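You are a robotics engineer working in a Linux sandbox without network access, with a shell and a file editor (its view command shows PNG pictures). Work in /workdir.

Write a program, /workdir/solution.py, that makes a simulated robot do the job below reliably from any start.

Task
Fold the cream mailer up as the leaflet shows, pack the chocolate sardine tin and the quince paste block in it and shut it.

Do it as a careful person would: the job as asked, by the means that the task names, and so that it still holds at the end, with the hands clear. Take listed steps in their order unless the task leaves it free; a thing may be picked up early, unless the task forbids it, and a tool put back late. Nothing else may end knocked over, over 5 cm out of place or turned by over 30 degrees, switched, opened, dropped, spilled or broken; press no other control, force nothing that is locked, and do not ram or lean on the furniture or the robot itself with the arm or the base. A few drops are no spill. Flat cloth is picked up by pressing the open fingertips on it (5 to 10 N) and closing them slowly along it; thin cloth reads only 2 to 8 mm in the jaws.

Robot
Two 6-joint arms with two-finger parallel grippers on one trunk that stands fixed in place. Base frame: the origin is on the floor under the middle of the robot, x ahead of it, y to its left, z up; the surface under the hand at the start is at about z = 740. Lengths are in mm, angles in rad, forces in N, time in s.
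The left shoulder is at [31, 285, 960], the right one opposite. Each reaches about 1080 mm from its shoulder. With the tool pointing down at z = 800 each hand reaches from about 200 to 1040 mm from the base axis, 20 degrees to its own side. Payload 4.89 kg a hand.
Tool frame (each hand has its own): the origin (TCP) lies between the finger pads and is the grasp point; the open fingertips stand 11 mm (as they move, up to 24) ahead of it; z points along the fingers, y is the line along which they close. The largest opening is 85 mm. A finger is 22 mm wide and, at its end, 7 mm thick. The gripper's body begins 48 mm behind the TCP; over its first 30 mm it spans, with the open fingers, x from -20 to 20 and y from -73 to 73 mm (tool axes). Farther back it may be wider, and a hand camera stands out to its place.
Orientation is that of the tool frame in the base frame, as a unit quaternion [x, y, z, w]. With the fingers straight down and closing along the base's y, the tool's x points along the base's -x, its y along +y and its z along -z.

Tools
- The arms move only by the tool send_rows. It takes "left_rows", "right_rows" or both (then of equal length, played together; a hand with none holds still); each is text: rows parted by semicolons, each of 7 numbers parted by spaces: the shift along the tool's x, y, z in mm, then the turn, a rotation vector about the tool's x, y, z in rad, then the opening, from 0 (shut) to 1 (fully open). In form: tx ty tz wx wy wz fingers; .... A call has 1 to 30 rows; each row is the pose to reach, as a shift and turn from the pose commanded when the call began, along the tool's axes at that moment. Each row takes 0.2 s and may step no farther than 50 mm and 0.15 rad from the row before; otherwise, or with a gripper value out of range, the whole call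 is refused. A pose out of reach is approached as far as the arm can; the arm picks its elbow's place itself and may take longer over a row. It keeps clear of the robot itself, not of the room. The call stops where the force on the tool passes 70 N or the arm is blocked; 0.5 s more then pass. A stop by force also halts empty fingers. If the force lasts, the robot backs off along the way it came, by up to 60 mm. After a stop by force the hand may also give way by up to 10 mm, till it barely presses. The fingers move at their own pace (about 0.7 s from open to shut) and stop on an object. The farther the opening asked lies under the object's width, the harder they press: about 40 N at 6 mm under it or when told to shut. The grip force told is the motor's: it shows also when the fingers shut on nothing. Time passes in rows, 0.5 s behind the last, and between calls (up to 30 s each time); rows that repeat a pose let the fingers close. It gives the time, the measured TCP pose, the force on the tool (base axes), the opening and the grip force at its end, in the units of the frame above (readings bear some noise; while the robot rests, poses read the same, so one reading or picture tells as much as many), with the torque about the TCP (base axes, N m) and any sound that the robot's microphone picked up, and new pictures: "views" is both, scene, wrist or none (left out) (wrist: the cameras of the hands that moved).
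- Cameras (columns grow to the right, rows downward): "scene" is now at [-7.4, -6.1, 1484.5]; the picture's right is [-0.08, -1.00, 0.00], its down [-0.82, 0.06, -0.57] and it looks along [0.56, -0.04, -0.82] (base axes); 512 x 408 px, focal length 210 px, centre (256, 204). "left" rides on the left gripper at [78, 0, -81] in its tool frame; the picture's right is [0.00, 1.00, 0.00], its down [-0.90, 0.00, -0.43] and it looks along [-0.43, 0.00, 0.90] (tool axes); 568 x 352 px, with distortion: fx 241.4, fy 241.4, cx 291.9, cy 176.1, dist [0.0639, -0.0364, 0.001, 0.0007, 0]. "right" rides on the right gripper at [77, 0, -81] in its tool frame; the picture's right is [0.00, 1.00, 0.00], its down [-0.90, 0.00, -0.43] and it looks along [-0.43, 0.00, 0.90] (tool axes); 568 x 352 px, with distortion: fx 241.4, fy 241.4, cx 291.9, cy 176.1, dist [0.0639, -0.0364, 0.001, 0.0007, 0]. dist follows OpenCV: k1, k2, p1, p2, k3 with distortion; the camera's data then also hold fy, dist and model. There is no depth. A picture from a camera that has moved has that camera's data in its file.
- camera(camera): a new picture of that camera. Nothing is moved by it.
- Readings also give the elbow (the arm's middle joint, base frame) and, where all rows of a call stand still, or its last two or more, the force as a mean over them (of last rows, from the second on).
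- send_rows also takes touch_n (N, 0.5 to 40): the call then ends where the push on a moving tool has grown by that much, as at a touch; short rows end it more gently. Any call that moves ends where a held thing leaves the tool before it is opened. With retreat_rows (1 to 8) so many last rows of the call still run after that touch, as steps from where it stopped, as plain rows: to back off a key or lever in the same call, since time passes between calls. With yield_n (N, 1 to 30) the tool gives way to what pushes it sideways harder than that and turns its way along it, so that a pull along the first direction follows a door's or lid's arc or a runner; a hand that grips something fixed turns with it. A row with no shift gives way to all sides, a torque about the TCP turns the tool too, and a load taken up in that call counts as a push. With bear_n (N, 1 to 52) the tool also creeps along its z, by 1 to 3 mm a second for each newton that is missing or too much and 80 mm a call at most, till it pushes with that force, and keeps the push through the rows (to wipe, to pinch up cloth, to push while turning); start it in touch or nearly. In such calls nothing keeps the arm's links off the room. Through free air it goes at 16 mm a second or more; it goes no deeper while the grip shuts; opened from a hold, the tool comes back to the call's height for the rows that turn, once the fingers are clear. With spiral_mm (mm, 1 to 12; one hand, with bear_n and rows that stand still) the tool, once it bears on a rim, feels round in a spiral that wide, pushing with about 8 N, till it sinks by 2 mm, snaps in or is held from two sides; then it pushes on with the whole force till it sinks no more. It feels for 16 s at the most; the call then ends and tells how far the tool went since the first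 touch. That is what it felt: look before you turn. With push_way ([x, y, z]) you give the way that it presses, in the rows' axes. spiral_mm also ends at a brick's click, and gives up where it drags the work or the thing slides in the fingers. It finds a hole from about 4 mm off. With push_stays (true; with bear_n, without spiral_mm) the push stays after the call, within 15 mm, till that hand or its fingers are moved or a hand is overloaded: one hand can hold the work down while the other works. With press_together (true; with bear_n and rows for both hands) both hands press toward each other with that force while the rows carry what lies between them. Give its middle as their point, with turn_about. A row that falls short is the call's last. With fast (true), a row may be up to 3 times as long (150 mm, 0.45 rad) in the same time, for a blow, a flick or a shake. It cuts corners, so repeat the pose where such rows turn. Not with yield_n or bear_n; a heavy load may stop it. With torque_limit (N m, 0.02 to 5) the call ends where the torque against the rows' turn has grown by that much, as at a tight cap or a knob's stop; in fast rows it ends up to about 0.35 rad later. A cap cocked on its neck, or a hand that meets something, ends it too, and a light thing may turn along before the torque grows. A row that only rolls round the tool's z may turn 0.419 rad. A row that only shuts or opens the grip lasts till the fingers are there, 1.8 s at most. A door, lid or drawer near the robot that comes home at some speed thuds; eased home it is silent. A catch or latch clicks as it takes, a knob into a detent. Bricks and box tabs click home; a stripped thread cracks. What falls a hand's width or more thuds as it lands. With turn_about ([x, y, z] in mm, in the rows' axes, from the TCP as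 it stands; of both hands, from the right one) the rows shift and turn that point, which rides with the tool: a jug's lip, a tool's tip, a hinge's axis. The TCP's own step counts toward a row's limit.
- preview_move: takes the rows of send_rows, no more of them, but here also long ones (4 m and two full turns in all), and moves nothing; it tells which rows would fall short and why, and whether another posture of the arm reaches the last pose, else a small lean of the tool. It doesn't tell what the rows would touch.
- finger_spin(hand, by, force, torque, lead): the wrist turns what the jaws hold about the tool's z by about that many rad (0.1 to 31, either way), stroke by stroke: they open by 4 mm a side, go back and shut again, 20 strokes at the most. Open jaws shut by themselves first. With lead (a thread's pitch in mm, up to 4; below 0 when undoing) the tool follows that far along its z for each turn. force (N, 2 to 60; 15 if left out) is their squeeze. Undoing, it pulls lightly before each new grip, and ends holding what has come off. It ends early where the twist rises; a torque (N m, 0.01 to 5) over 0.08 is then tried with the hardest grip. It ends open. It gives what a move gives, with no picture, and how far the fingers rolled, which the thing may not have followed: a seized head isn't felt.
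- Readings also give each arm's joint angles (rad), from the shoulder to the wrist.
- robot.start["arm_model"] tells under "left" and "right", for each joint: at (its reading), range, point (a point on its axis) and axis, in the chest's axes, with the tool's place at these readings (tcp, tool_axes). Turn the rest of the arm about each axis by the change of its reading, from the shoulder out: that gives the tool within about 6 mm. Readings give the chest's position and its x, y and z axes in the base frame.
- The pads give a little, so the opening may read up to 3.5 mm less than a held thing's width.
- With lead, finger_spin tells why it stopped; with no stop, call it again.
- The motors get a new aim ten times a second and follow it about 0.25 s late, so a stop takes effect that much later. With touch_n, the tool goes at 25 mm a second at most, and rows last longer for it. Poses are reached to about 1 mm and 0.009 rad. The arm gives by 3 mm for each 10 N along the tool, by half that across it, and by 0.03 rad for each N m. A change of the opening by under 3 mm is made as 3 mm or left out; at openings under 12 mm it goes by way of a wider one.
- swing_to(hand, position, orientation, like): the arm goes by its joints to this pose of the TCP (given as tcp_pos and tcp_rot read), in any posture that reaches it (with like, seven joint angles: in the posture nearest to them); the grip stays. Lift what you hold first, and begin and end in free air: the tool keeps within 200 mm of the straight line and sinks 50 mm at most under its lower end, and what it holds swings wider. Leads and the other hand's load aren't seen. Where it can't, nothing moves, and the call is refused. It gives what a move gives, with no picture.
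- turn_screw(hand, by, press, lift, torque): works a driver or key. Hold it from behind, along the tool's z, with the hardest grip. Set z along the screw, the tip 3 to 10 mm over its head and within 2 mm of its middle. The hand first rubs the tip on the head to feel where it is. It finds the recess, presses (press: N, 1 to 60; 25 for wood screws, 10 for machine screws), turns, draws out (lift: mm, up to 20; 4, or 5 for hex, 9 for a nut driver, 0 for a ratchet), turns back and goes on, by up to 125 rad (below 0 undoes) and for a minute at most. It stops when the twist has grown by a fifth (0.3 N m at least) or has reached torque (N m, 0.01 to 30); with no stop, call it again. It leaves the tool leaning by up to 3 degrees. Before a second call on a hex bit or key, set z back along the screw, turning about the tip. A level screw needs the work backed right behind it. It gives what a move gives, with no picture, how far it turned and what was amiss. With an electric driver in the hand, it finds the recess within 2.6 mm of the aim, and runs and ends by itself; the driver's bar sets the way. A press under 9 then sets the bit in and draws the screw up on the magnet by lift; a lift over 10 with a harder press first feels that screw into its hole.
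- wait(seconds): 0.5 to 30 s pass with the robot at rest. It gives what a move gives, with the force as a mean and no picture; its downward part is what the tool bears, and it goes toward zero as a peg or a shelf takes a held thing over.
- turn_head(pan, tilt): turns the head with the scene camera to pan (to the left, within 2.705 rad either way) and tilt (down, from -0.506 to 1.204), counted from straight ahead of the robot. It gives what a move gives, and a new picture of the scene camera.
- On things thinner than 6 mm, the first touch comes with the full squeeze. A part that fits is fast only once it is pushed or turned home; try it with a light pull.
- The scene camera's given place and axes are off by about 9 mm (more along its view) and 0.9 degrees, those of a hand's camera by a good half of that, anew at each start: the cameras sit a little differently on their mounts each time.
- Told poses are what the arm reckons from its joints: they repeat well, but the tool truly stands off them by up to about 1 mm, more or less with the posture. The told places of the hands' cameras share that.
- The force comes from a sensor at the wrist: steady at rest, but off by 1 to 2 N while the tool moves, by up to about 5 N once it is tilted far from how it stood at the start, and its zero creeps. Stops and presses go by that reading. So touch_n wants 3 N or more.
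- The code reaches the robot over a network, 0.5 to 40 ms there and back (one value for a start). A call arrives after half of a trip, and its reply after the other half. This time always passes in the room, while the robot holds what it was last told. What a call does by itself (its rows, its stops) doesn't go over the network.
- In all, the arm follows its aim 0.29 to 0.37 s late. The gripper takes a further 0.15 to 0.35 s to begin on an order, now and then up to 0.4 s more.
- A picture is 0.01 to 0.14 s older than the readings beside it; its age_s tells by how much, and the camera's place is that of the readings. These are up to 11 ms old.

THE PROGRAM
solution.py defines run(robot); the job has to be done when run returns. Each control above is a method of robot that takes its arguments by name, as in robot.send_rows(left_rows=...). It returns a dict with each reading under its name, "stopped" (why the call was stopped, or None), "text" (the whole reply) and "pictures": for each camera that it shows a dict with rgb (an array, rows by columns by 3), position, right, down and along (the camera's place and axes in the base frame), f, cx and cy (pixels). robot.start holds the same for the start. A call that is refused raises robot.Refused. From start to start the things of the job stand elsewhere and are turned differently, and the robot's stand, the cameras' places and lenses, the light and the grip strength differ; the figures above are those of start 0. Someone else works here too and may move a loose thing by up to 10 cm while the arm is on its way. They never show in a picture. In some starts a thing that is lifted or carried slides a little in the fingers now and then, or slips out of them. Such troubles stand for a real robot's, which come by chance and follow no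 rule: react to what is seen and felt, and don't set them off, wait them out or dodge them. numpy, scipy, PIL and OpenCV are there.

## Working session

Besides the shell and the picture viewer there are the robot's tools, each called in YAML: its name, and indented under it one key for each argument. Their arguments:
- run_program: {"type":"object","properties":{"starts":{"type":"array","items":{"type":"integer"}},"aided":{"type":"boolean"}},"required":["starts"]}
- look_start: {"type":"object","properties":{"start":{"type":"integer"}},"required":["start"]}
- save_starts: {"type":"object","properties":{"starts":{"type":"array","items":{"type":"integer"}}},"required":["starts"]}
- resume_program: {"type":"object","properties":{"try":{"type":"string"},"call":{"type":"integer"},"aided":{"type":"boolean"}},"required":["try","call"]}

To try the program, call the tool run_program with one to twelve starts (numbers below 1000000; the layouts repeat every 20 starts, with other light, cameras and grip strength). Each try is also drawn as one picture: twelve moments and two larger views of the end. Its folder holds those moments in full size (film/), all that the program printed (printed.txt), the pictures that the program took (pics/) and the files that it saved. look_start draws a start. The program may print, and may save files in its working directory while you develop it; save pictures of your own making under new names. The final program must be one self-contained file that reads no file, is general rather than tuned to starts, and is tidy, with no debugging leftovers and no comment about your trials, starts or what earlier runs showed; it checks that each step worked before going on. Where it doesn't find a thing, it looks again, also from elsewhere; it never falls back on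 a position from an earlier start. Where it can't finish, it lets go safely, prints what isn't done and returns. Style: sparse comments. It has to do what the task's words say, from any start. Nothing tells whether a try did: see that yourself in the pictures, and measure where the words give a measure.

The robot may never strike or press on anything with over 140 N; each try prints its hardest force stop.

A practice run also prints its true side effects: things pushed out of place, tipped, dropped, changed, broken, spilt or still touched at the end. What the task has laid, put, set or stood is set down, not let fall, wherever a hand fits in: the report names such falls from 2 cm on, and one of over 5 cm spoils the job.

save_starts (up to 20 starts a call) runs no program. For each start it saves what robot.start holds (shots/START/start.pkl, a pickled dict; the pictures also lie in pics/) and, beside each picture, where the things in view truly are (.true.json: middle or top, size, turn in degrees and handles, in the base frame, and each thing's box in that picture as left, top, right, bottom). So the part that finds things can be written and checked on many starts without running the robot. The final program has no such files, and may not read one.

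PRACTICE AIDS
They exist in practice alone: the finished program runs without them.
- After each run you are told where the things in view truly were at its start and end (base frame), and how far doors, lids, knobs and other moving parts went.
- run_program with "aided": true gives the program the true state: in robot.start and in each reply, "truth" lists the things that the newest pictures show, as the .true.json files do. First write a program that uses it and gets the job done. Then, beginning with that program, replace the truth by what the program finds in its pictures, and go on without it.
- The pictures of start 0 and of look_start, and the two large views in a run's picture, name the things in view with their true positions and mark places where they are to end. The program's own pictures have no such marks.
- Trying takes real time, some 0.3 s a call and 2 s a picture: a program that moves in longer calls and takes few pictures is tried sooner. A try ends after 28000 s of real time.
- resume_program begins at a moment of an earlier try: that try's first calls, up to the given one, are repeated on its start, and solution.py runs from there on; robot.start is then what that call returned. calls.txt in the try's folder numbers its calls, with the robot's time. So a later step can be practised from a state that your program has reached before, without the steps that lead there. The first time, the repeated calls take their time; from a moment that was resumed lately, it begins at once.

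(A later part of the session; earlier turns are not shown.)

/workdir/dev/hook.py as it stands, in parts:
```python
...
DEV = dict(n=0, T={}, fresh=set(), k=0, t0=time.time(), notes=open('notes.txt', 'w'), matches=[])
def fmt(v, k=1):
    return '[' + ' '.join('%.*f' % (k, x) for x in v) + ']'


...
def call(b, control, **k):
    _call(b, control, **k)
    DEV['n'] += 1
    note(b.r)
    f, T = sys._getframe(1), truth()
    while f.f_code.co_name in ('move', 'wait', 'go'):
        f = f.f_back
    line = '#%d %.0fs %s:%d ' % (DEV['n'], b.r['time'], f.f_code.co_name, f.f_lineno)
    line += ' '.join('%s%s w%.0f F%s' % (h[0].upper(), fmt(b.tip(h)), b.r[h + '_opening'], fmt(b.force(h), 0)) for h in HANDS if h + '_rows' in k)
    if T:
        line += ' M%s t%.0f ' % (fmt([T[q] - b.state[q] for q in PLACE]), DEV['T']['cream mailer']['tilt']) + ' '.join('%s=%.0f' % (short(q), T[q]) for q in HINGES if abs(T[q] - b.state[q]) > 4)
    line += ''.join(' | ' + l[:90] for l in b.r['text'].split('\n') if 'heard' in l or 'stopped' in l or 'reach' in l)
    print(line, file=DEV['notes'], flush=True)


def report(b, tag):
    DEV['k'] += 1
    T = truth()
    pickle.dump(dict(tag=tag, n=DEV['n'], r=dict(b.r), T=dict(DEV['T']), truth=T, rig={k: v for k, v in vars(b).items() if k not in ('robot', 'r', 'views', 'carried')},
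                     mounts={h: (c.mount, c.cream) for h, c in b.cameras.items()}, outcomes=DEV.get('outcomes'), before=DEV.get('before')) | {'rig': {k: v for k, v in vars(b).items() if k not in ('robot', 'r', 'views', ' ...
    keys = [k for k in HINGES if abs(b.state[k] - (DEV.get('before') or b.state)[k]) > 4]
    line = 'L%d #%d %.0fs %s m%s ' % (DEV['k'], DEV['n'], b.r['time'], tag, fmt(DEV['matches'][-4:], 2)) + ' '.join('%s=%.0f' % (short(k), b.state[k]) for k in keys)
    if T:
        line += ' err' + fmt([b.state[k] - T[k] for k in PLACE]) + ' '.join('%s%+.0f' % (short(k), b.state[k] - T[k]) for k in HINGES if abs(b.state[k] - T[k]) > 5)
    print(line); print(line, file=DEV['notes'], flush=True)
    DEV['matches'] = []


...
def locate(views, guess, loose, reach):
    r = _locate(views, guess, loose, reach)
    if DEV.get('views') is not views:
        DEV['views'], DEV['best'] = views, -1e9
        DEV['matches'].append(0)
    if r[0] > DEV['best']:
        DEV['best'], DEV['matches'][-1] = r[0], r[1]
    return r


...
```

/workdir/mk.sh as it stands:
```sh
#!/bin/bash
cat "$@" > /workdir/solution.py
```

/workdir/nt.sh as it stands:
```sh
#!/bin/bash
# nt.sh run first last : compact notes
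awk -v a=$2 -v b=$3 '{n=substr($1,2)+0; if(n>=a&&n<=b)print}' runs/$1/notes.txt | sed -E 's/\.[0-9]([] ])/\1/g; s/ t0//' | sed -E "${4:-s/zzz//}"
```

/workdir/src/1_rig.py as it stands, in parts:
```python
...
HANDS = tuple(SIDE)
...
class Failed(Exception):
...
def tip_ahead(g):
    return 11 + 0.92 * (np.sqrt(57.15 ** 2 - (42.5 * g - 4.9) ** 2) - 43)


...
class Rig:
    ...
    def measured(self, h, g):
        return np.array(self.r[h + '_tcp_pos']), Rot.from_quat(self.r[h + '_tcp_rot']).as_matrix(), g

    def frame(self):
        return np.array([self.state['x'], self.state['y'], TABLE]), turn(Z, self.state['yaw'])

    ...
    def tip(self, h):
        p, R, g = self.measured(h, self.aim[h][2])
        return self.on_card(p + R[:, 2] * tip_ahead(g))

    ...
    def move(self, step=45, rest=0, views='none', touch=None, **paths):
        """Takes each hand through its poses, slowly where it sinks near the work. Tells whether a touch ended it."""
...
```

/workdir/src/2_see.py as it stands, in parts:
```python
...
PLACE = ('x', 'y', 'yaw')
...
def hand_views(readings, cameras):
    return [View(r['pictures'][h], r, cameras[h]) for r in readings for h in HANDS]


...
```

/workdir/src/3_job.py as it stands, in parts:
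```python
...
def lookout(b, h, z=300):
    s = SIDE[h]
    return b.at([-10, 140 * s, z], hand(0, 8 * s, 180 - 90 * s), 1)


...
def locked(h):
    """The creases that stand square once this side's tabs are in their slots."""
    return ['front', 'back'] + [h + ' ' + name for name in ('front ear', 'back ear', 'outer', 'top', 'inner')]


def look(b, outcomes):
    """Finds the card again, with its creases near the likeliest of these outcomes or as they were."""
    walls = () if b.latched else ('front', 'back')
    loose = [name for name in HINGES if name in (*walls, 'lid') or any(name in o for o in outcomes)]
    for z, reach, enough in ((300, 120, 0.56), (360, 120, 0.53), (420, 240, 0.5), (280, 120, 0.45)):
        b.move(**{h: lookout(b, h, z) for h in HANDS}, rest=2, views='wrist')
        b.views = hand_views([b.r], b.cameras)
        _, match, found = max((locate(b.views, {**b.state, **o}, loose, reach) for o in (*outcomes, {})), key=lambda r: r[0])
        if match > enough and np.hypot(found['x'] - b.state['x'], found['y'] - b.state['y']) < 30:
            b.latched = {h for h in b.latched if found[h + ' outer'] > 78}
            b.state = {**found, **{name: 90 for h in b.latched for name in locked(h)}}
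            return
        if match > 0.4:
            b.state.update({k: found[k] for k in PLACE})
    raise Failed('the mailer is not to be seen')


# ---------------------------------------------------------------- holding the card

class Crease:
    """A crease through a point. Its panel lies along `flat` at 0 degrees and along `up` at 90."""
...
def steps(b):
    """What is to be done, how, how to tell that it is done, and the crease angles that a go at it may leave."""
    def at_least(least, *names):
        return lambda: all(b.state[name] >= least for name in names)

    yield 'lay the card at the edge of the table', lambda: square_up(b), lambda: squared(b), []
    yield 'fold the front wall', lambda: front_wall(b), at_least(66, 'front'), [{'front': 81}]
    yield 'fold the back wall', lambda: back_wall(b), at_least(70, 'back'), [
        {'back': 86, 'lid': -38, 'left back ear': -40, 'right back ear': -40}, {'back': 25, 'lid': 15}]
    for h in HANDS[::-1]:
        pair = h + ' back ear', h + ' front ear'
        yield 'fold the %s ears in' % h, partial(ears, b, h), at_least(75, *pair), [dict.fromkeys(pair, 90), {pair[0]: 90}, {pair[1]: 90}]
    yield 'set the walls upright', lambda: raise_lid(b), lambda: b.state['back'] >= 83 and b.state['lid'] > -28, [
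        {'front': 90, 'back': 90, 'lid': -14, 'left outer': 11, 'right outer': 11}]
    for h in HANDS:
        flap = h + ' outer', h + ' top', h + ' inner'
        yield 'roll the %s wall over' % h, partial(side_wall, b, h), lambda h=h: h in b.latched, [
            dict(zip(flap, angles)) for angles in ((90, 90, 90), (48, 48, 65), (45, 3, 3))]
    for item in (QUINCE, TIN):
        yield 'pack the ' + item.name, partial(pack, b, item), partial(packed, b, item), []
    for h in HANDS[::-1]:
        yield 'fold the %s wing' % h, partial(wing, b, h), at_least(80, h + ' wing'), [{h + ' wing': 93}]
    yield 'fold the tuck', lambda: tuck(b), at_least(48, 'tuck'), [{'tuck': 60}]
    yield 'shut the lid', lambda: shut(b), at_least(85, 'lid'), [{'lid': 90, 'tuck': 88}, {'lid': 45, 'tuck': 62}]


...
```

```bash
cd /workdir && python3 - <<'EOF'
p='/workdir/src/3_job.py'; s=open(p).read()
a=s.index("    for z, reach, enough in"); e=s.index("\n\n# ---------------------------------------------------------------- holding")
s=s[:a]+'''    sightings = []
    for z, reach in ((300, 120), (260, 120), (400, 240), (320, 120)):
        b.move(**{h: lookout(b, h, z) for h in HANDS}, rest=2, views='wrist')
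        b.views = hand_views([b.r], b.cameras)
        _, match, state = max((locate(b.views, {**b.state, **o}, loose, reach) for o in (*outcomes, {})), key=lambda r: r[0] * r[1])
        moved = np.hypot(state['x'] - b.state['x'], state['y'] - b.state['y']) > 30
        sightings.append((match - 0.2 * moved, state))
        if sightings[-1][0] > 0.57:
            break
        if match > 0.45:
            b.state.update({k: state[k] for k in PLACE})
    match, state = max(sightings, key=lambda r: r[0])
    if match < 0.42:
        raise Failed('the mailer is not to be seen')
    b.latched = {h for h in b.latched if state[h + ' outer'] > 78}
    b.state = {**state, **{name: 90 for h in b.latched for name in locked(h)}}
'''+s[e:]
s=s.replace("at_least(85, 'lid')","at_least(88, 'lid')")
open(p,'w').write(s)
p='/workdir/dev/hook.py'; s=open(p).read()
s=s.replace("fmt(b.tip(h)), b.r","fmt(b.tip(h) + (tip_ahead(float(k[h + '_rows'].split()[-1])) - tip_ahead(b.aim[h][2])) * (b.measured(h, 0)[1][:, 2] @ b.frame()[1])), b.r")
s=s.replace("    if r[0] > DEV['best']:\n        DEV['best'], DEV['matches'][-1] = r[0], r[1]","    if r[0] * r[1] > DEV['best']:\n        DEV['best'], DEV['matches'][-1] = r[0] * r[1], r[1]")
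s=s.replace("    print(line); print(line, file=DEV['notes'], flush=True)\n","    print(line, file=DEV['notes'], flush=True)\n    if len(DEV['matches']) != 1 or DEV['matches'][0] < 0.6 or tag == DEV.get('tag') or DEV['k'] == 1 or T and max(abs(b.state[k] - T[k]) / (2.5 if k in PLACE else 8) for k in b.state) > 1:\n        print(line)\n    DEV['tag'] = tag\n")
open(p,'w').write(s)
EOF
sed -i 's/while f.f_code.co_name in(.move.,.go.)/while f.f_code.co_name in("move","go")/' dev/dry.py; python3 dev/dry.py 13 13 | tail -2; ./mk.sh src/*.py dev/hook.py
```

```text
  card release:112 ((np.float64(-4.45755249401317), 'outL/pad'), 'L', array([-5., 98., 64.]))
total 425 s
```

run_program:
  starts: [26,112,107,115]
  aided: true

```text
start 26: the program ran to its end; ended at 555 s after 207 calls; force stops 0; side effects: none; picture: runs/051_start26/film.png
truly, at the start (base frame, mm): cream mailer middle [435.0, 224.0, 741.0], turned -100.0 degrees; chocolate sardine tin middle [487.0, -194.0, 758.0], turned 34.0 degrees; cream mailer inside top [439.0, 223.0, 743.0], turned -100.0 degrees; quince paste block middle [545.0, -268.0, 758.0], turned 41.0 degrees; cream mailer left lid wing middle [637.0, 297.0, 741.0], turned to 0.0 degrees (shut 90.0, open 0.0); order board middle [516.0, -231.0, 744.0], turned 38.0 degrees; cream mailer left back ear middle [547.0, 322.0, 741.0], turned to 0.0 degrees (shut 90.0, open 0.0); leaflet middle [867.0, 178.0, 873.0], turned -90.0 degrees; cream mailer lid middle [618.0, 191.0, 741.0], turned to -0.0 degrees (shut 90.0, open 0.0); cream mailer tuck flap middle [705.0, 175.0, 741.0], turned to -0.0 degrees (shut 90.0, open 0.0); cream mailer left wall top middle [465.0, 387.0, 741.0], turned to 0.0 degrees (shut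 90.0, open 0.0); cream mailer left inner wall middle [471.0, 423.0, 741.0], turned to 0.0 degrees (shut 90.0, open 0.0); cream mailer back wall middle [527.0, 207.0, 741.0], turned to -0.0 degrees (shut 90.0, open 0.0); cream mailer left outer wall middle [458.0, 350.0, 741.0], turned to -0.0 degrees (shut 90.0, open 0.0); cream mailer right lid wing middle [599.0, 85.0, 741.0], turned to 0.0 degrees (shut 90.0, open 0.0); cream mailer left front ear middle [365.0, 354.0, 741.0], turned to -0.0 degrees (shut 90.0, open 0.0)
truly, at the end (base frame, mm): cream mailer right wall top middle [387.0, 133.0, 811.0], turned to 84.8 degrees (shut 90.0, open 0.0); cream mailer left wall top middle [385.0, 314.0, 810.0], turned to 90.6 degrees (shut 90.0, open 0.0); cream mailer right lid wing middle [388.0, 143.0, 783.0], turned to 93.7 degrees (shut 90.0, open 0.0); cream mailer left lid wing middle [387.0, 304.0, 783.0], turned to 92.9 degrees (shut 90.0, open 0.0); cream mailer right outer wall middle [387.0, 130.0, 776.0], turned to 89.6 degrees (shut 90.0, open 0.0); cream mailer right inner wall middle [387.0, 137.0, 777.0], turned to 94.6 degrees (shut 90.0, open 0.0); cream mailer left outer wall middle [385.0, 317.0, 776.0], turned to 89.6 degrees (shut 90.0, open 0.0); cream mailer lid middle [387.0, 224.0, 808.0], turned to 91.5 degrees (shut 90.0, open 0.0); cream mailer left inner wall middle [385.0, 310.0, 776.0], turned to 88.8 degrees (shut 90.0, open 0.0); cream mailer front wall middle [327.0, 223.0, 776.0], turned to 89.5 degrees (shut 90.0, open 0.0); cream mailer tuck flap middle [330.0, 223.0, 775.0], turned to 88.1 degrees (shut 90.0, open 0.0); cream mailer back wall middle [445.0, 224.0, 776.0], turned to 90.8 degrees (shut 90.0, open 0.0)
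truly, parts that move: cream mailer left lid wing turns from 90 (shut) to 0 (open) degrees: 0 at the start, 0 to 159.8 on the way, 92.9 at the end; cream mailer left back ear turns from 90 (shut) to 0 (open) degrees: 0 at the start, -72.7 to 151.4 on the way, 89.5 at the end; cream mailer lid turns from 90 (shut) to 0 (open) degrees: -0 at the start, -69.6 to 91.5 on the way, 91.5 at the end; cream mailer tuck flap turns from 90 (shut) to 0 (open) degrees: -0 at the start, -0.1 to 114.4 on the way, 88.1 at the end; cream mailer left wall top turns from 90 (shut) to 0 (open) degrees: 0 at the start, 0 to 99.2 on the way, 90.6 at the end; cream mailer left inner wall turns from 90 (shut) to 0 (open) degrees: 0 at the start, 0 to 104.2 on the way, 88.8 at the end; cream mailer back wall turns from 90 (shut) to 0 (open) degrees: -0 at the start, -0 to 159.6 on the way, 90.8 at the end; cream mailer left outer wall turns from 90 (shut) to 0 (open) degrees: -0 at the start, -0 to 90.4 on the way, 89.6 at the end
L1 #3 11s survey [435 224 -10] edge 282/0.0 m[0.76]  err[-0.2 0.3 0.1]
L15 #207 555s shut-lid m[0.66] lid=92 tuck=79 err[0.1 0.4 -0.1]tuck-9 rt+5
real 1164

start 112: the program ran to its end; ended at 569 s after 214 calls; force stops 0; side effects: none; picture: runs/051_start112/film.png
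truly, at the start (base frame, mm): cream mailer middle [451.0, 231.0, 741.0], turned -126.0 degrees; chocolate sardine tin middle [509.0, -100.0, 758.0], turned -54.0 degrees; cream mailer inside top [455.0, 229.0, 743.0], turned -126.0 degrees; quince paste block middle [437.0, -161.0, 758.0], turned -47.0 degrees; cream mailer left wall top middle [550.0, 365.0, 741.0], turned to 0.0 degrees (shut 90.0, open 0.0); cream mailer left inner wall middle [572.0, 395.0, 741.0], turned to 0.0 degrees (shut 90.0, open 0.0); cream mailer left outer wall middle [528.0, 334.0, 741.0], turned to -0.0 degrees (shut 90.0, open 0.0); order board middle [473.0, -131.0, 744.0], turned -50.0 degrees; cream mailer left back ear middle [595.0, 270.0, 741.0], turned to 0.0 degrees (shut 90.0, open 0.0); cream mailer left front ear middle [447.0, 380.0, 741.0], turned to -0.0 degrees (shut 90.0, open 0.0); cream mailer right lid wing middle [537.0, 34.0, 741.0], turned to 0.0 degrees (shut 90.0, open 0.0); cream mailer left lid wing middle [665.0, 208.0, 741.0], turned to 0.0 degrees (shut 90.0, open 0.0); cream mailer back wall middle [527.0, 176.0, 741.0], turned to -0.0 degrees (shut 90.0, open 0.0); cream mailer front wall middle [377.0, 287.0, 741.0], turned to 0.0 degrees (shut 90.0, open 0.0); cream mailer right back ear middle [456.0, 83.0, 741.0], turned to 0.0 degrees (shut 90.0, open 0.0); cream mailer tuck flap middle [671.0, 69.0, 741.0], turned to -0.0 degrees (shut 90.0, open 0.0)
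truly, at the end (base frame, mm): cream mailer right wall top middle [379.0, 139.0, 811.0], turned to 81.3 degrees (shut 90.0, open 0.0); cream mailer left wall top middle [385.0, 319.0, 811.0], turned to 89.9 degrees (shut 90.0, open 0.0); cream mailer left lid wing middle [386.0, 310.0, 783.0], turned to 93.3 degrees (shut 90.0, open 0.0); cream mailer right lid wing middle [381.0, 148.0, 782.0], turned to 92.6 degrees (shut 90.0, open 0.0); cream mailer left outer wall middle [385.0, 323.0, 776.0], turned to 89.6 degrees (shut 90.0, open 0.0); cream mailer right outer wall middle [379.0, 136.0, 776.0], turned to 89.7 degrees (shut 90.0, open 0.0); cream mailer right inner wall middle [379.0, 143.0, 778.0], turned to 98.0 degrees (shut 90.0, open 0.0); cream mailer left inner wall middle [384.0, 316.0, 777.0], turned to 89.5 degrees (shut 90.0, open 0.0); cream mailer lid middle [383.0, 229.0, 808.0], turned to 91.5 degrees (shut 90.0, open 0.0); cream mailer front wall middle [323.0, 231.0, 776.0], turned to 89.6 degrees (shut 90.0, open 0.0); cream mailer tuck flap middle [326.0, 231.0, 775.0], turned to 88.1 degrees (shut 90.0, open 0.0); cream mailer back wall middle [440.0, 228.0, 776.0], turned to 90.8 degrees (shut 90.0, open 0.0); order board middle [473.0, -131.0, 744.0], turned -50.0 degrees
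truly, parts that move: cream mailer left wall top turns from 90 (shut) to 0 (open) degrees: 0 at the start, 0 to 99.2 on the way, 89.9 at the end; cream mailer left inner wall turns from 90 (shut) to 0 (open) degrees: 0 at the start, 0 to 116.1 on the way, 89.5 at the end; cream mailer left outer wall turns from 90 (shut) to 0 (open) degrees: -0 at the start, -0 to 90.4 on the way, 89.6 at the end; cream mailer left back ear turns from 90 (shut) to 0 (open) degrees: 0 at the start, -73.1 to 151.9 on the way, 89.5 at the end; cream mailer left front ear turns from 90 (shut) to 0 (open) degrees: -0 at the start, -8 to 158.4 on the way, 89.5 at the end; cream mailer right lid wing turns from 90 (shut) to 0 (open) degrees: 0 at the start, 0 to 159.1 on the way, 92.6 at the end; cream mailer left lid wing turns from 90 (shut) to 0 (open) degrees: 0 at the start, 0 to 160.3 on the way, 93.3 at the end; cream mailer back wall turns from 90 (shut) to 0 (open) degrees: -0 at the start, -0 to 159.7 on the way, 90.8 at the end
L1 #3 11s survey [451 231 -36] edge 284/-0.5 m[0.75]  err[-0.5 -0.4 -0.0]
L9 #141 374s roll-right-wall m[0.67]  err[-0.7 0.0 -0.0]rt+9 ri-8
L10 #153 408s pack-quince-paste m[0.68]  err[-0.8 -0.4 -0.0]rt+9 ri-8
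L11 #165 438s pack-chocolate-sardine m[0.67]  err[-1.0 -0.6 0.0]rt+9 ri-8
L12 #175 464s fold-right-wing m[0.66] rwing=93 err[-1.0 -0.6 0.3]rt+9 ri-8
L13 #185 490s fold-left-wing m[0.67] lwing=95 err[-1.1 -0.4 0.3]rt+9 ri-8
L14 #197 521s fold-tuck m[0.67] tuck=61 err[-1.3 -0.3 0.2]rt+9 ri-8
L15 #214 569s shut-lid m[0.62] lid=91 tuck=80 err[-0.6 -0.0 0.5]tuck-8 rt+9 ri-8
real 1219

start 107: the program ran to its end; ended at 471 s after 174 calls; force stops 0; side effects: none; picture: runs/051_start107/film.png
truly, at the start (base frame, mm): cream mailer middle [559.0, 163.0, 741.0], turned -80.0 degrees; chocolate sardine tin middle [675.0, -230.0, 758.0], turned -169.0 degrees; cream mailer inside top [563.0, 164.0, 743.0], turned -80.0 degrees; quince paste block middle [651.0, -139.0, 758.0], turned -162.0 degrees; cream mailer left lid wing middle [724.0, 301.0, 741.0], turned to 0.0 degrees (shut 90.0, open 0.0); cream mailer left back ear middle [630.0, 293.0, 741.0], turned to 0.0 degrees (shut 90.0, open 0.0); cream mailer lid middle [742.0, 194.0, 741.0], turned to -0.0 degrees (shut 90.0, open 0.0); cream mailer back wall middle [651.0, 179.0, 741.0], turned to -0.0 degrees (shut 90.0, open 0.0); cream mailer left outer wall middle [537.0, 289.0, 741.0], turned to -0.0 degrees (shut 90.0, open 0.0); cream mailer left wall top middle [531.0, 327.0, 741.0], turned to 0.0 degrees (shut 90.0, open 0.0); cream mailer left inner wall middle [525.0, 364.0, 741.0], turned to 0.0 degrees (shut 90.0, open 0.0); order board middle [663.0, -184.0, 744.0], turned -165.0 degrees; cream mailer tuck flap middle [829.0, 209.0, 741.0], turned to -0.0 degrees (shut 90.0, open 0.0); leaflet middle [965.0, 226.0, 873.0], turned -91.0 degrees; cream mailer right inner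 wall middle [593.0, -37.0, 741.0], turned to 0.0 degrees (shut 90.0, open 0.0); cream mailer right lid wing middle [760.0, 88.0, 741.0], turned to 0.0 degrees (shut 90.0, open 0.0)
truly, at the end (base frame, mm): cream mailer middle [456.0, 186.0, 741.0], turned -89.0 degrees; chocolate sardine tin middle [675.0, -230.0, 758.0], turned -169.0 degrees; cream mailer inside top [460.0, 186.0, 743.0], turned -89.0 degrees; quince paste block middle [651.0, -139.0, 758.0], turned -162.0 degrees; cream mailer tuck flap middle [564.0, 189.0, 949.0], turned to -0.0 degrees (shut 90.0, open 0.0); cream mailer left lid wing middle [534.0, 296.0, 865.0], turned to 1.3 degrees (shut 90.0, open 0.0); cream mailer right lid wing middle [540.0, 80.0, 865.0], turned to -0.0 degrees (shut 90.0, open 0.0); cream mailer left inner wall middle [454.0, 291.0, 816.0], turned to 70.6 degrees (shut 90.0, open 0.0); cream mailer lid middle [537.0, 188.0, 865.0], turned to -13.8 degrees (shut 90.0, open 0.0); cream mailer left wall top middle [453.0, 323.0, 799.0], turned to 35.1 degrees (shut 90.0, open 0.0); cream mailer left front ear middle [417.0, 276.0, 778.0], turned to 89.3 degrees (shut 90.0, open 0.0); cream mailer right front ear middle [421.0, 94.0, 778.0], turned to 87.7 degrees (shut 90.0, open 0.0); cream mailer left back ear middle [489.0, 277.0, 776.0], turned to 89.1 degrees (shut 90.0, open 0.0); cream mailer right back ear middle [493.0, 97.0, 776.0], turned to 90.7 degrees (shut 90.0, open 0.0); cream mailer left outer wall middle [454.0, 301.0, 769.0], turned to 51.6 degrees (shut 90.0, open 0.0); cream mailer right inner wall middle [461.0, -14.0, 765.0], turned to 1.1 degrees (shut 90.0, open 0.0)
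truly, parts that move: cream mailer left lid wing turns from 90 (shut) to 0 (open) degrees: 0 at the start, 0 to 9.2 on the way, 1.3 at the end; cream mailer left back ear turns from 90 (shut) to 0 (open) degrees: 0 at the start, -72.2 to 153.8 on the way, 89.1 at the end; cream mailer lid turns from 90 (shut) to 0 (open) degrees: -0 at the start, -69.1 to 42.3 on the way, -13.8 at the end; cream mailer back wall turns from 90 (shut) to 0 (open) degrees: -0 at the start, -0 to 159.4 on the way, 86.1 at the end; cream mailer left outer wall turns from 90 (shut) to 0 (open) degrees: -0 at the start, -0 to 90.4 on the way, 51.6 at the end; cream mailer left wall top turns from 90 (shut) to 0 (open) degrees: 0 at the start, 0 to 71.2 on the way, 35.1 at the end; cream mailer left inner wall turns from 90 (shut) to 0 (open) degrees: 0 at the start, 0 to 121.2 on the way, 70.6 at the end; cream mailer tuck flap turns from 90 (shut) to 0 (open) degrees: -0 at the start, -0 to -0 on the way, -0 at the end
L1 #3 11s survey [558 163 10] edge 383/0.0 m[0.76]  err[-0.6 0.3 -0.1]
L9 #128 354s roll-left-wall m[0.72]  err[-0.4 -0.1 0.5]
L10 #144 394s roll-left-wall m[0.72]  err[-0.8 -0.5 0.0]
L11 #159 432s roll-left-wall m[0.72] lt=42 li=65 err[-0.2 -0.1 0.3]lt+7 li-5
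L12 #174 471s roll-left-wall m[0.72] lt=36 li=71 err[-0.1 0.1 0.4]
#174 failed: it did not work in five goes
Not done: roll the left wall over; roll the right wall over; pack the quince paste block; pack the chocolate sardine tin; fold the right wing; fold the left wing; fold the tuck; shut the lid. (it did not work in five goes)
real 1032

start 115: the program ran to its end; ended at 542 s after 205 calls; force stops 0; side effects: none; picture: runs/051_start115/film.png
truly, at the start (base frame, mm): cream mailer middle [502.0, 291.0, 741.0], turned -102.0 degrees; chocolate sardine tin middle [590.0, -180.0, 758.0], turned 130.0 degrees; cream mailer inside top [506.0, 290.0, 743.0], turned -102.0 degrees; quince paste block middle [658.0, -114.0, 758.0], turned 137.0 degrees; cream mailer left back ear middle [617.0, 384.0, 741.0], turned to 0.0 degrees (shut 90.0, open 0.0); cream mailer left outer wall middle [530.0, 416.0, 741.0], turned to -0.0 degrees (shut 90.0, open 0.0); cream mailer back wall middle [594.0, 271.0, 741.0], turned to -0.0 degrees (shut 90.0, open 0.0); cream mailer left wall top middle [538.0, 453.0, 741.0], turned to 0.0 degrees (shut 90.0, open 0.0); order board middle [624.0, -147.0, 744.0], turned 134.0 degrees; cream mailer left inner wall middle [546.0, 489.0, 741.0], turned to 0.0 degrees (shut 90.0, open 0.0); cream mailer left lid wing middle [707.0, 356.0, 741.0], turned to 0.0 degrees (shut 90.0, open 0.0); cream mailer left front ear middle [437.0, 424.0, 741.0], turned to -0.0 degrees (shut 90.0, open 0.0); cream mailer lid middle [683.0, 251.0, 741.0], turned to -0.0 degrees (shut 90.0, open 0.0); cream mailer front wall middle [411.0, 311.0, 741.0], turned to 0.0 degrees (shut 90.0, open 0.0); cream mailer right back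 ear middle [567.0, 157.0, 741.0], turned to 0.0 degrees (shut 90.0, open 0.0); cream mailer right outer wall middle [475.0, 166.0, 741.0], turned to -0.0 degrees (shut 90.0, open 0.0)
truly, at the end (base frame, mm): cream mailer left wall top middle [441.0, 381.0, 810.0], turned to 90.5 degrees (shut 90.0, open 0.0); cream mailer right wall top middle [438.0, 200.0, 811.0], turned to 85.4 degrees (shut 90.0, open 0.0); cream mailer left lid wing middle [442.0, 371.0, 782.0], turned to 92.1 degrees (shut 90.0, open 0.0); cream mailer right lid wing middle [439.0, 210.0, 782.0], turned to 93.1 degrees (shut 90.0, open 0.0); cream mailer left outer wall middle [441.0, 384.0, 776.0], turned to 89.6 degrees (shut 90.0, open 0.0); cream mailer right outer wall middle [438.0, 197.0, 776.0], turned to 89.6 degrees (shut 90.0, open 0.0); cream mailer right inner wall middle [438.0, 204.0, 777.0], turned to 94.0 degrees (shut 90.0, open 0.0); cream mailer left inner wall middle [441.0, 377.0, 776.0], turned to 88.9 degrees (shut 90.0, open 0.0); cream mailer lid middle [440.0, 290.0, 808.0], turned to 91.5 degrees (shut 90.0, open 0.0); cream mailer front wall middle [380.0, 291.0, 776.0], turned to 89.5 degrees (shut 90.0, open 0.0); cream mailer tuck flap middle [383.0, 291.0, 775.0], turned to 88.2 degrees (shut 90.0, open 0.0); cream mailer back wall middle [498.0, 289.0, 776.0], turned to 90.8 degrees (shut 90.0, open 0.0)
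truly, parts that move: cream mailer left back ear turns from 90 (shut) to 0 (open) degrees: 0 at the start, -72.9 to 153 on the way, 89.5 at the end; cream mailer left outer wall turns from 90 (shut) to 0 (open) degrees: -0 at the start, -0 to 90.4 on the way, 89.6 at the end; cream mailer back wall turns from 90 (shut) to 0 (open) degrees: -0 at the start, -0 to 159.6 on the way, 90.8 at the end; cream mailer left wall top turns from 90 (shut) to 0 (open) degrees: 0 at the start, 0 to 99.1 on the way, 90.5 at the end; cream mailer left inner wall turns from 90 (shut) to 0 (open) degrees: 0 at the start, 0 to 109.3 on the way, 88.9 at the end; cream mailer left lid wing turns from 90 (shut) to 0 (open) degrees: 0 at the start, 0 to 158.9 on the way, 92.1 at the end; cream mailer left front ear turns from 90 (shut) to 0 (open) degrees: -0 at the start, -7.3 to 159.2 on the way, 89.5 at the end; cream mailer lid turns from 90 (shut) to 0 (open) degrees: -0 at the start, -69.7 to 91.5 on the way, 91.5 at the end
L1 #3 11s survey [502 291 -12] edge 333/-0.5 m[0.77]  err[-0.2 -0.2 -0.2]
L15 #205 542s shut-lid m[0.64] lid=92 tuck=79 err[-0.4 -0.3 -0.3]tuck-9
real 1108
```

```bash
cd /workdir && ./nt.sh 051_start107 96 144 | grep -v "look:\|pinch" | cut -c1-190; echo; ./nt.sh 051_start112 104 141 | grep "roll_over" | cut -c1-190
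```

```text
#99 288s take_front:658 R[-58 -24 35] w3 F[-3 -2 10] M[-0 0 -0] front=91
#100 292s roll_over:927 L[0 221 13] w0 F[-1 1 0] M[-0 0 -0] front=91
#101 296s roll_over:929 L[0 116 113] w62 F[-1 2 0] M[0 0 -0] front=91 lo=90 lt=7 li=6
#102 300s roll_over:935 L[0 64 29] w63 F[-1 1 1] M[0 0 -0] front=91 lo=88 lt=71 li=56
#103 302s roll_over:936 L[0 91 20] w24 F[-1 2 1] M[0 0 -0] front=91 lo=90 lt=57 li=116
#104 304s roll_over:938 L[0 93 18] w17 F[-1 1 1] M[0 0 -0] front=91 lo=90 lt=60 li=120
#105 305s roll_over:938 L[0 94 18] w18 F[-2 3 5] M[0 0 -0] front=91 lo=90 lt=60 li=119
#106 306s roll_over:938 L[1 95 18] w21 F[-3 3 7] M[0 0 -0] front=91 lo=90 lt=61 li=119
#107 307s roll_over:938 L[1 95 17] w24 F[-3 4 11] M[0 0 -0] front=91 lo=90 lt=62 li=118
#108 308s roll_over:938 L[1 96 18] w27 F[-4 0 11] M[0 0 -0] front=91 lo=90 lt=63 li=117
#109 310s roll_over:941 L[0 97 19] w44 F[-1 -0 -2] M[0 0 -0] front=91 lo=90 lt=59 li=112
#110 311s roll_over:942 L[0 98 103] w44 F[-1 1 -2] M[0 1 -0] front=91 lfe=89 lo=52 lt=36 li=68
#115 330s take_front:658 R[-58 -24 35] w3 F[-3 -1 12] M[0 0 0] front=91 lfe=89
#116 334s roll_over:934 L[0 118 60] w62 F[-2 1 1] M[0 0 0] front=91 lfe=89
#117 337s roll_over:935 L[1 65 31] w63 F[-0 3 0] M[0 0 0] front=91 lo=87 lt=42 li=82
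#118 339s roll_over:936 L[0 91 20] w24 F[-0 0 -0] M[1 0 -0] front=91 lo=90 lt=56 li=117
#119 342s roll_over:938 L[0 93 19] w16 F[-1 0 2] M[1 0 -0] front=91 lo=90 lt=59 li=120
#120 343s roll_over:938 L[0 93 19] w18 F[-1 1 4] M[1 0 -0] front=91 lo=90 lt=60 li=120
#121 344s roll_over:938 L[1 94 19] w21 F[-3 2 7] M[1 0 -0] front=91 lo=90 lt=61 li=119
#122 345s roll_over:938 L[1 96 19] w24 F[-3 1 10] M[1 0 -0] front=91 lo=90 lt=62 li=118
#123 346s roll_over:938 L[1 96 19] w26 F[-5 -1 12] M[1 0 -0] front=91 lo=90 lt=63 li=117
#124 347s roll_over:941 L[0 98 19] w44 F[-1 -0 -2] M[1 0 -0] front=91 lo=90 lt=59 li=113
#125 348s roll_over:942 L[0 98 103] w44 F[-0 0 -3] M[1 1 0] front=91 lfe=89
#130 368s take_front:658 R[-58 -24 35] w3 F[-3 -1 10] M[-0 0 -0] front=91 lfe=89
#131 371s roll_over:934 L[0 118 60] w63 F[-2 -0 2] M[-0 0 -0] front=91 lfe=89
#132 375s roll_over:935 L[0 65 31] w63 F[-0 2 -1] M[0 0 -0] front=91 lo=86 li=86
#133 378s roll_over:936 L[0 91 20] w24 F[-1 0 0] M[0 0 -0] front=91 lo=90 lt=55 li=117
#134 379s roll_over:938 L[0 92 19] w16 F[-1 -0 1] M[0 0 -0] front=91 lo=90 lt=59 li=121 | stopped in row 3 (left hand): the held thing left the tool; the commanded pose is now the 
#135 380s roll_over:938 L[0 93 19] w17 F[-2 2 2] R[-57 -25 35] w3 F[-3 -1 10] M[0 0 -0] front=91 lo=90 lt=60 li=120
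#136 381s roll_over:938 L[0 94 19] w20 F[-3 3 7] M[0 0 -0] front=91 lo=90 lt=60 li=119
#137 383s roll_over:938 L[0 95 18] w22 F[-4 3 11] M[0 0 -0] front=91 lo=90 lt=61 li=118
#138 384s roll_over:938 L[0 96 18] w25 F[-3 3 11] M[0 0 -0] front=91 lo=90 lt=62 li=118
#139 386s roll_over:938 L[0 97 18] w28 F[-4 2 12] M[0 0 -0] front=91 lo=90 lt=63 li=117
#140 387s roll_over:941 L[0 98 18] w44 F[-1 -0 -2] M[0 0 -0] front=91 lo=90 lt=59 li=113
#141 388s roll_over:942 L[-0 97 102] w44 F[-1 1 -2] M[0 0 -0] front=91 lfe=89

#104 299s roll_over:929 L[0 117 112] w62 F[0 2 1] M[0 0 0] front=91 lo=90 lt=7 li=6
#105 302s roll_over:935 L[1 64 31] w63 F[-1 0 2] M[0 0 0] front=91 lo=90 lt=99 li=25
#106 305s roll_over:936 L[0 87 21] w33 F[-0 -1 -1] M[1 -0 -0] front=91 lo=89 lt=80 li=84 | stopped in row 6 (left hand): the held thing left the tool; the commanded pose is now the 
#107 307s roll_over:936 L[0 91 19] w24 F[-1 1 5] R[-57 -25 34] w3 F[0 -0 8] M[0 -0 -0] front=91 lo=90 lt=69 li=110 | stopped in row 4 (left hand): the held thing left the tool; the commanded
#108 308s roll_over:936 L[0 91 19] w24 F[-0 1 -1] R[-57 -25 34] w3 F[-0 -3 8] M[0 -0 -0] front=91 lo=90 lt=69 li=110
#109 309s roll_over:938 L[-0 92 18] w16 F[-0 -1 1] M[0 -0 -0] front=91 lo=90 lt=64 li=116
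#110 310s roll_over:938 L[0 93 18] w18 F[-0 2 7] M[1 -0 -0] front=91 lo=90 lt=68 li=112
#111 312s roll_over:938 L[-0 94 17] w21 F[0 3 7] M[1 -0 -0] front=91 lo=90 lt=75 li=105
#112 313s roll_over:938 L[0 95 18] w24 F[-4 -0 8] M[1 -0 -0] front=91 lo=90 lt=77 li=103
#113 314s roll_over:938 L[0 96 18] w26 F[-3 1 14] M[1 -0 -0] front=91 lo=90 lt=79 li=101
#114 315s roll_over:941 L[-0 97 19] w44 F[-0 -0 -1] M[0 -0 -0] front=91 lo=90 lt=79 li=100 | heard: click, click
#115 316s roll_over:942 L[-0 98 102] w44 F[-1 -0 -1] M[0 -0 -0] front=91 lo=90 lt=79 li=100
#116 318s roll_over:944 L[-0 86 78] w0 F[0 0 0] M[0 -0 -0] front=91 lo=90 lt=79 li=100
#117 320s roll_over:945 L[-0 86 71] w0 F[-5 -0 20] M[0 -0 -0] front=91 lo=90 lt=91 li=90
#118 321s roll_over:946 L[-0 87 114] w0 F[0 1 -0] M[0 -0 -0] front=91 lo=90 lt=90 li=90
#126 343s roll_over:927 R[-0 -221 13] w0 F[-1 1 -0] M[1 0 -0] 
#127 347s roll_over:929 R[-0 -117 112] w62 F[-0 -0 -0] M[1 0 -0] t1 ro=90 rt=6 ri=6
#128 350s roll_over:935 R[-0 -65 31] w62 F[-0 1 2] M[1 0 -0] ro=90 rt=99 ri=26
#129 354s roll_over:936 R[-0 -91 19] w25 F[-0 1 2] M[1 0 -0] ro=90 rt=72 ri=101 | stopped in row 10 (right hand): the held thing left the tool; the commanded pose is now th
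#130 356s roll_over:936 L[-3 98 68] w0 F[-1 2 33] R[-0 -91 19] w23 F[-1 -2 0] M[1 0 -0] ro=90 rt=70 ri=105
#131 358s roll_over:938 R[0 -92 20] w16 F[-0 -0 4] M[1 0 -0] ro=90 rt=66 ri=114
#132 359s roll_over:938 R[0 -92 21] w17 F[-0 -1 9] M[2 0 0] t1 ro=90 rt=69 ri=111
#133 360s roll_over:938 R[0 -93 20] w20 F[1 -2 10] M[2 0 0] t1 ro=90 rt=78 ri=103
#134 362s roll_over:938 R[0 -94 20] w23 F[0 -4 11] M[2 0 0] ro=90 rt=80 ri=100 | heard: click, click
#135 363s roll_over:941 R[0 -97 20] w41 F[-0 -0 0] M[2 0 0] ro=90 rt=80 ri=99
#136 364s roll_over:942 R[-0 -97 102] w41 F[0 -0 -0] M[2 0 0] ro=90 rt=80 ri=99
#137 366s roll_over:944 R[-0 -87 78] w0 F[-1 0 -0] M[2 0 0] ro=90 rt=80 ri=99
#138 368s roll_over:945 R[0 -86 71] w0 F[-2 -1 15] M[2 0 0] ro=90 rt=81 ri=98
#139 369s roll_over:946 R[-0 -86 115] w0 F[-1 0 0] M[2 0 0] ro=90 rt=81 ri=98
```

```bash
cd /workdir; ls; wc -l src/*.py dev/*.py; cat mk.sh
```

```text
dev
dump.py
dump2.py
lg.py
mk.sh
mont.py
nt.sh
pics
runs
shots
solution.py
src
start0
   149 src/1_rig.py
   370 src/2_see.py
   663 src/3_job.py
    24 dev/chain.py
    61 dev/dry.py
    18 dev/e1.py
    17 dev/e10.py
    24 dev/e11.py
    91 dev/e12.py
    22 dev/e13.py
    47 dev/e2.py
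    16 dev/e3.py
    37 dev/e4.py
    37 dev/e5.py
    61 dev/e6.py
    76 dev/e7.py
    19 dev/e8.py
    17 dev/e9.py
    20 dev/g1.py
    23 dev/g10.py
    25 dev/g11.py
    15 dev/g12.py
    30 dev/g13.py
    14 dev/g2.py
    18 dev/g3.py
    14 dev/g4.py
    20 dev/g5.py
    38 dev/g6.py
    11 dev/g7.py
    19 dev/g8.py
    30 dev/g9.py
   146 dev/geo.py
   136 dev/hook.py
   451 dev/job.py
   450 dev/job_043.py
   159 dev/job_old27.py
   185 dev/lib.py
    24 dev/ortho.py
    32 dev/replay.py
    65 dev/s1.py
   350 dev/see.py
    18 dev/ti.py
    29 dev/vt.py
  4071 total
#!/bin/bash
cat "$@" > /workdir/solution.py
```

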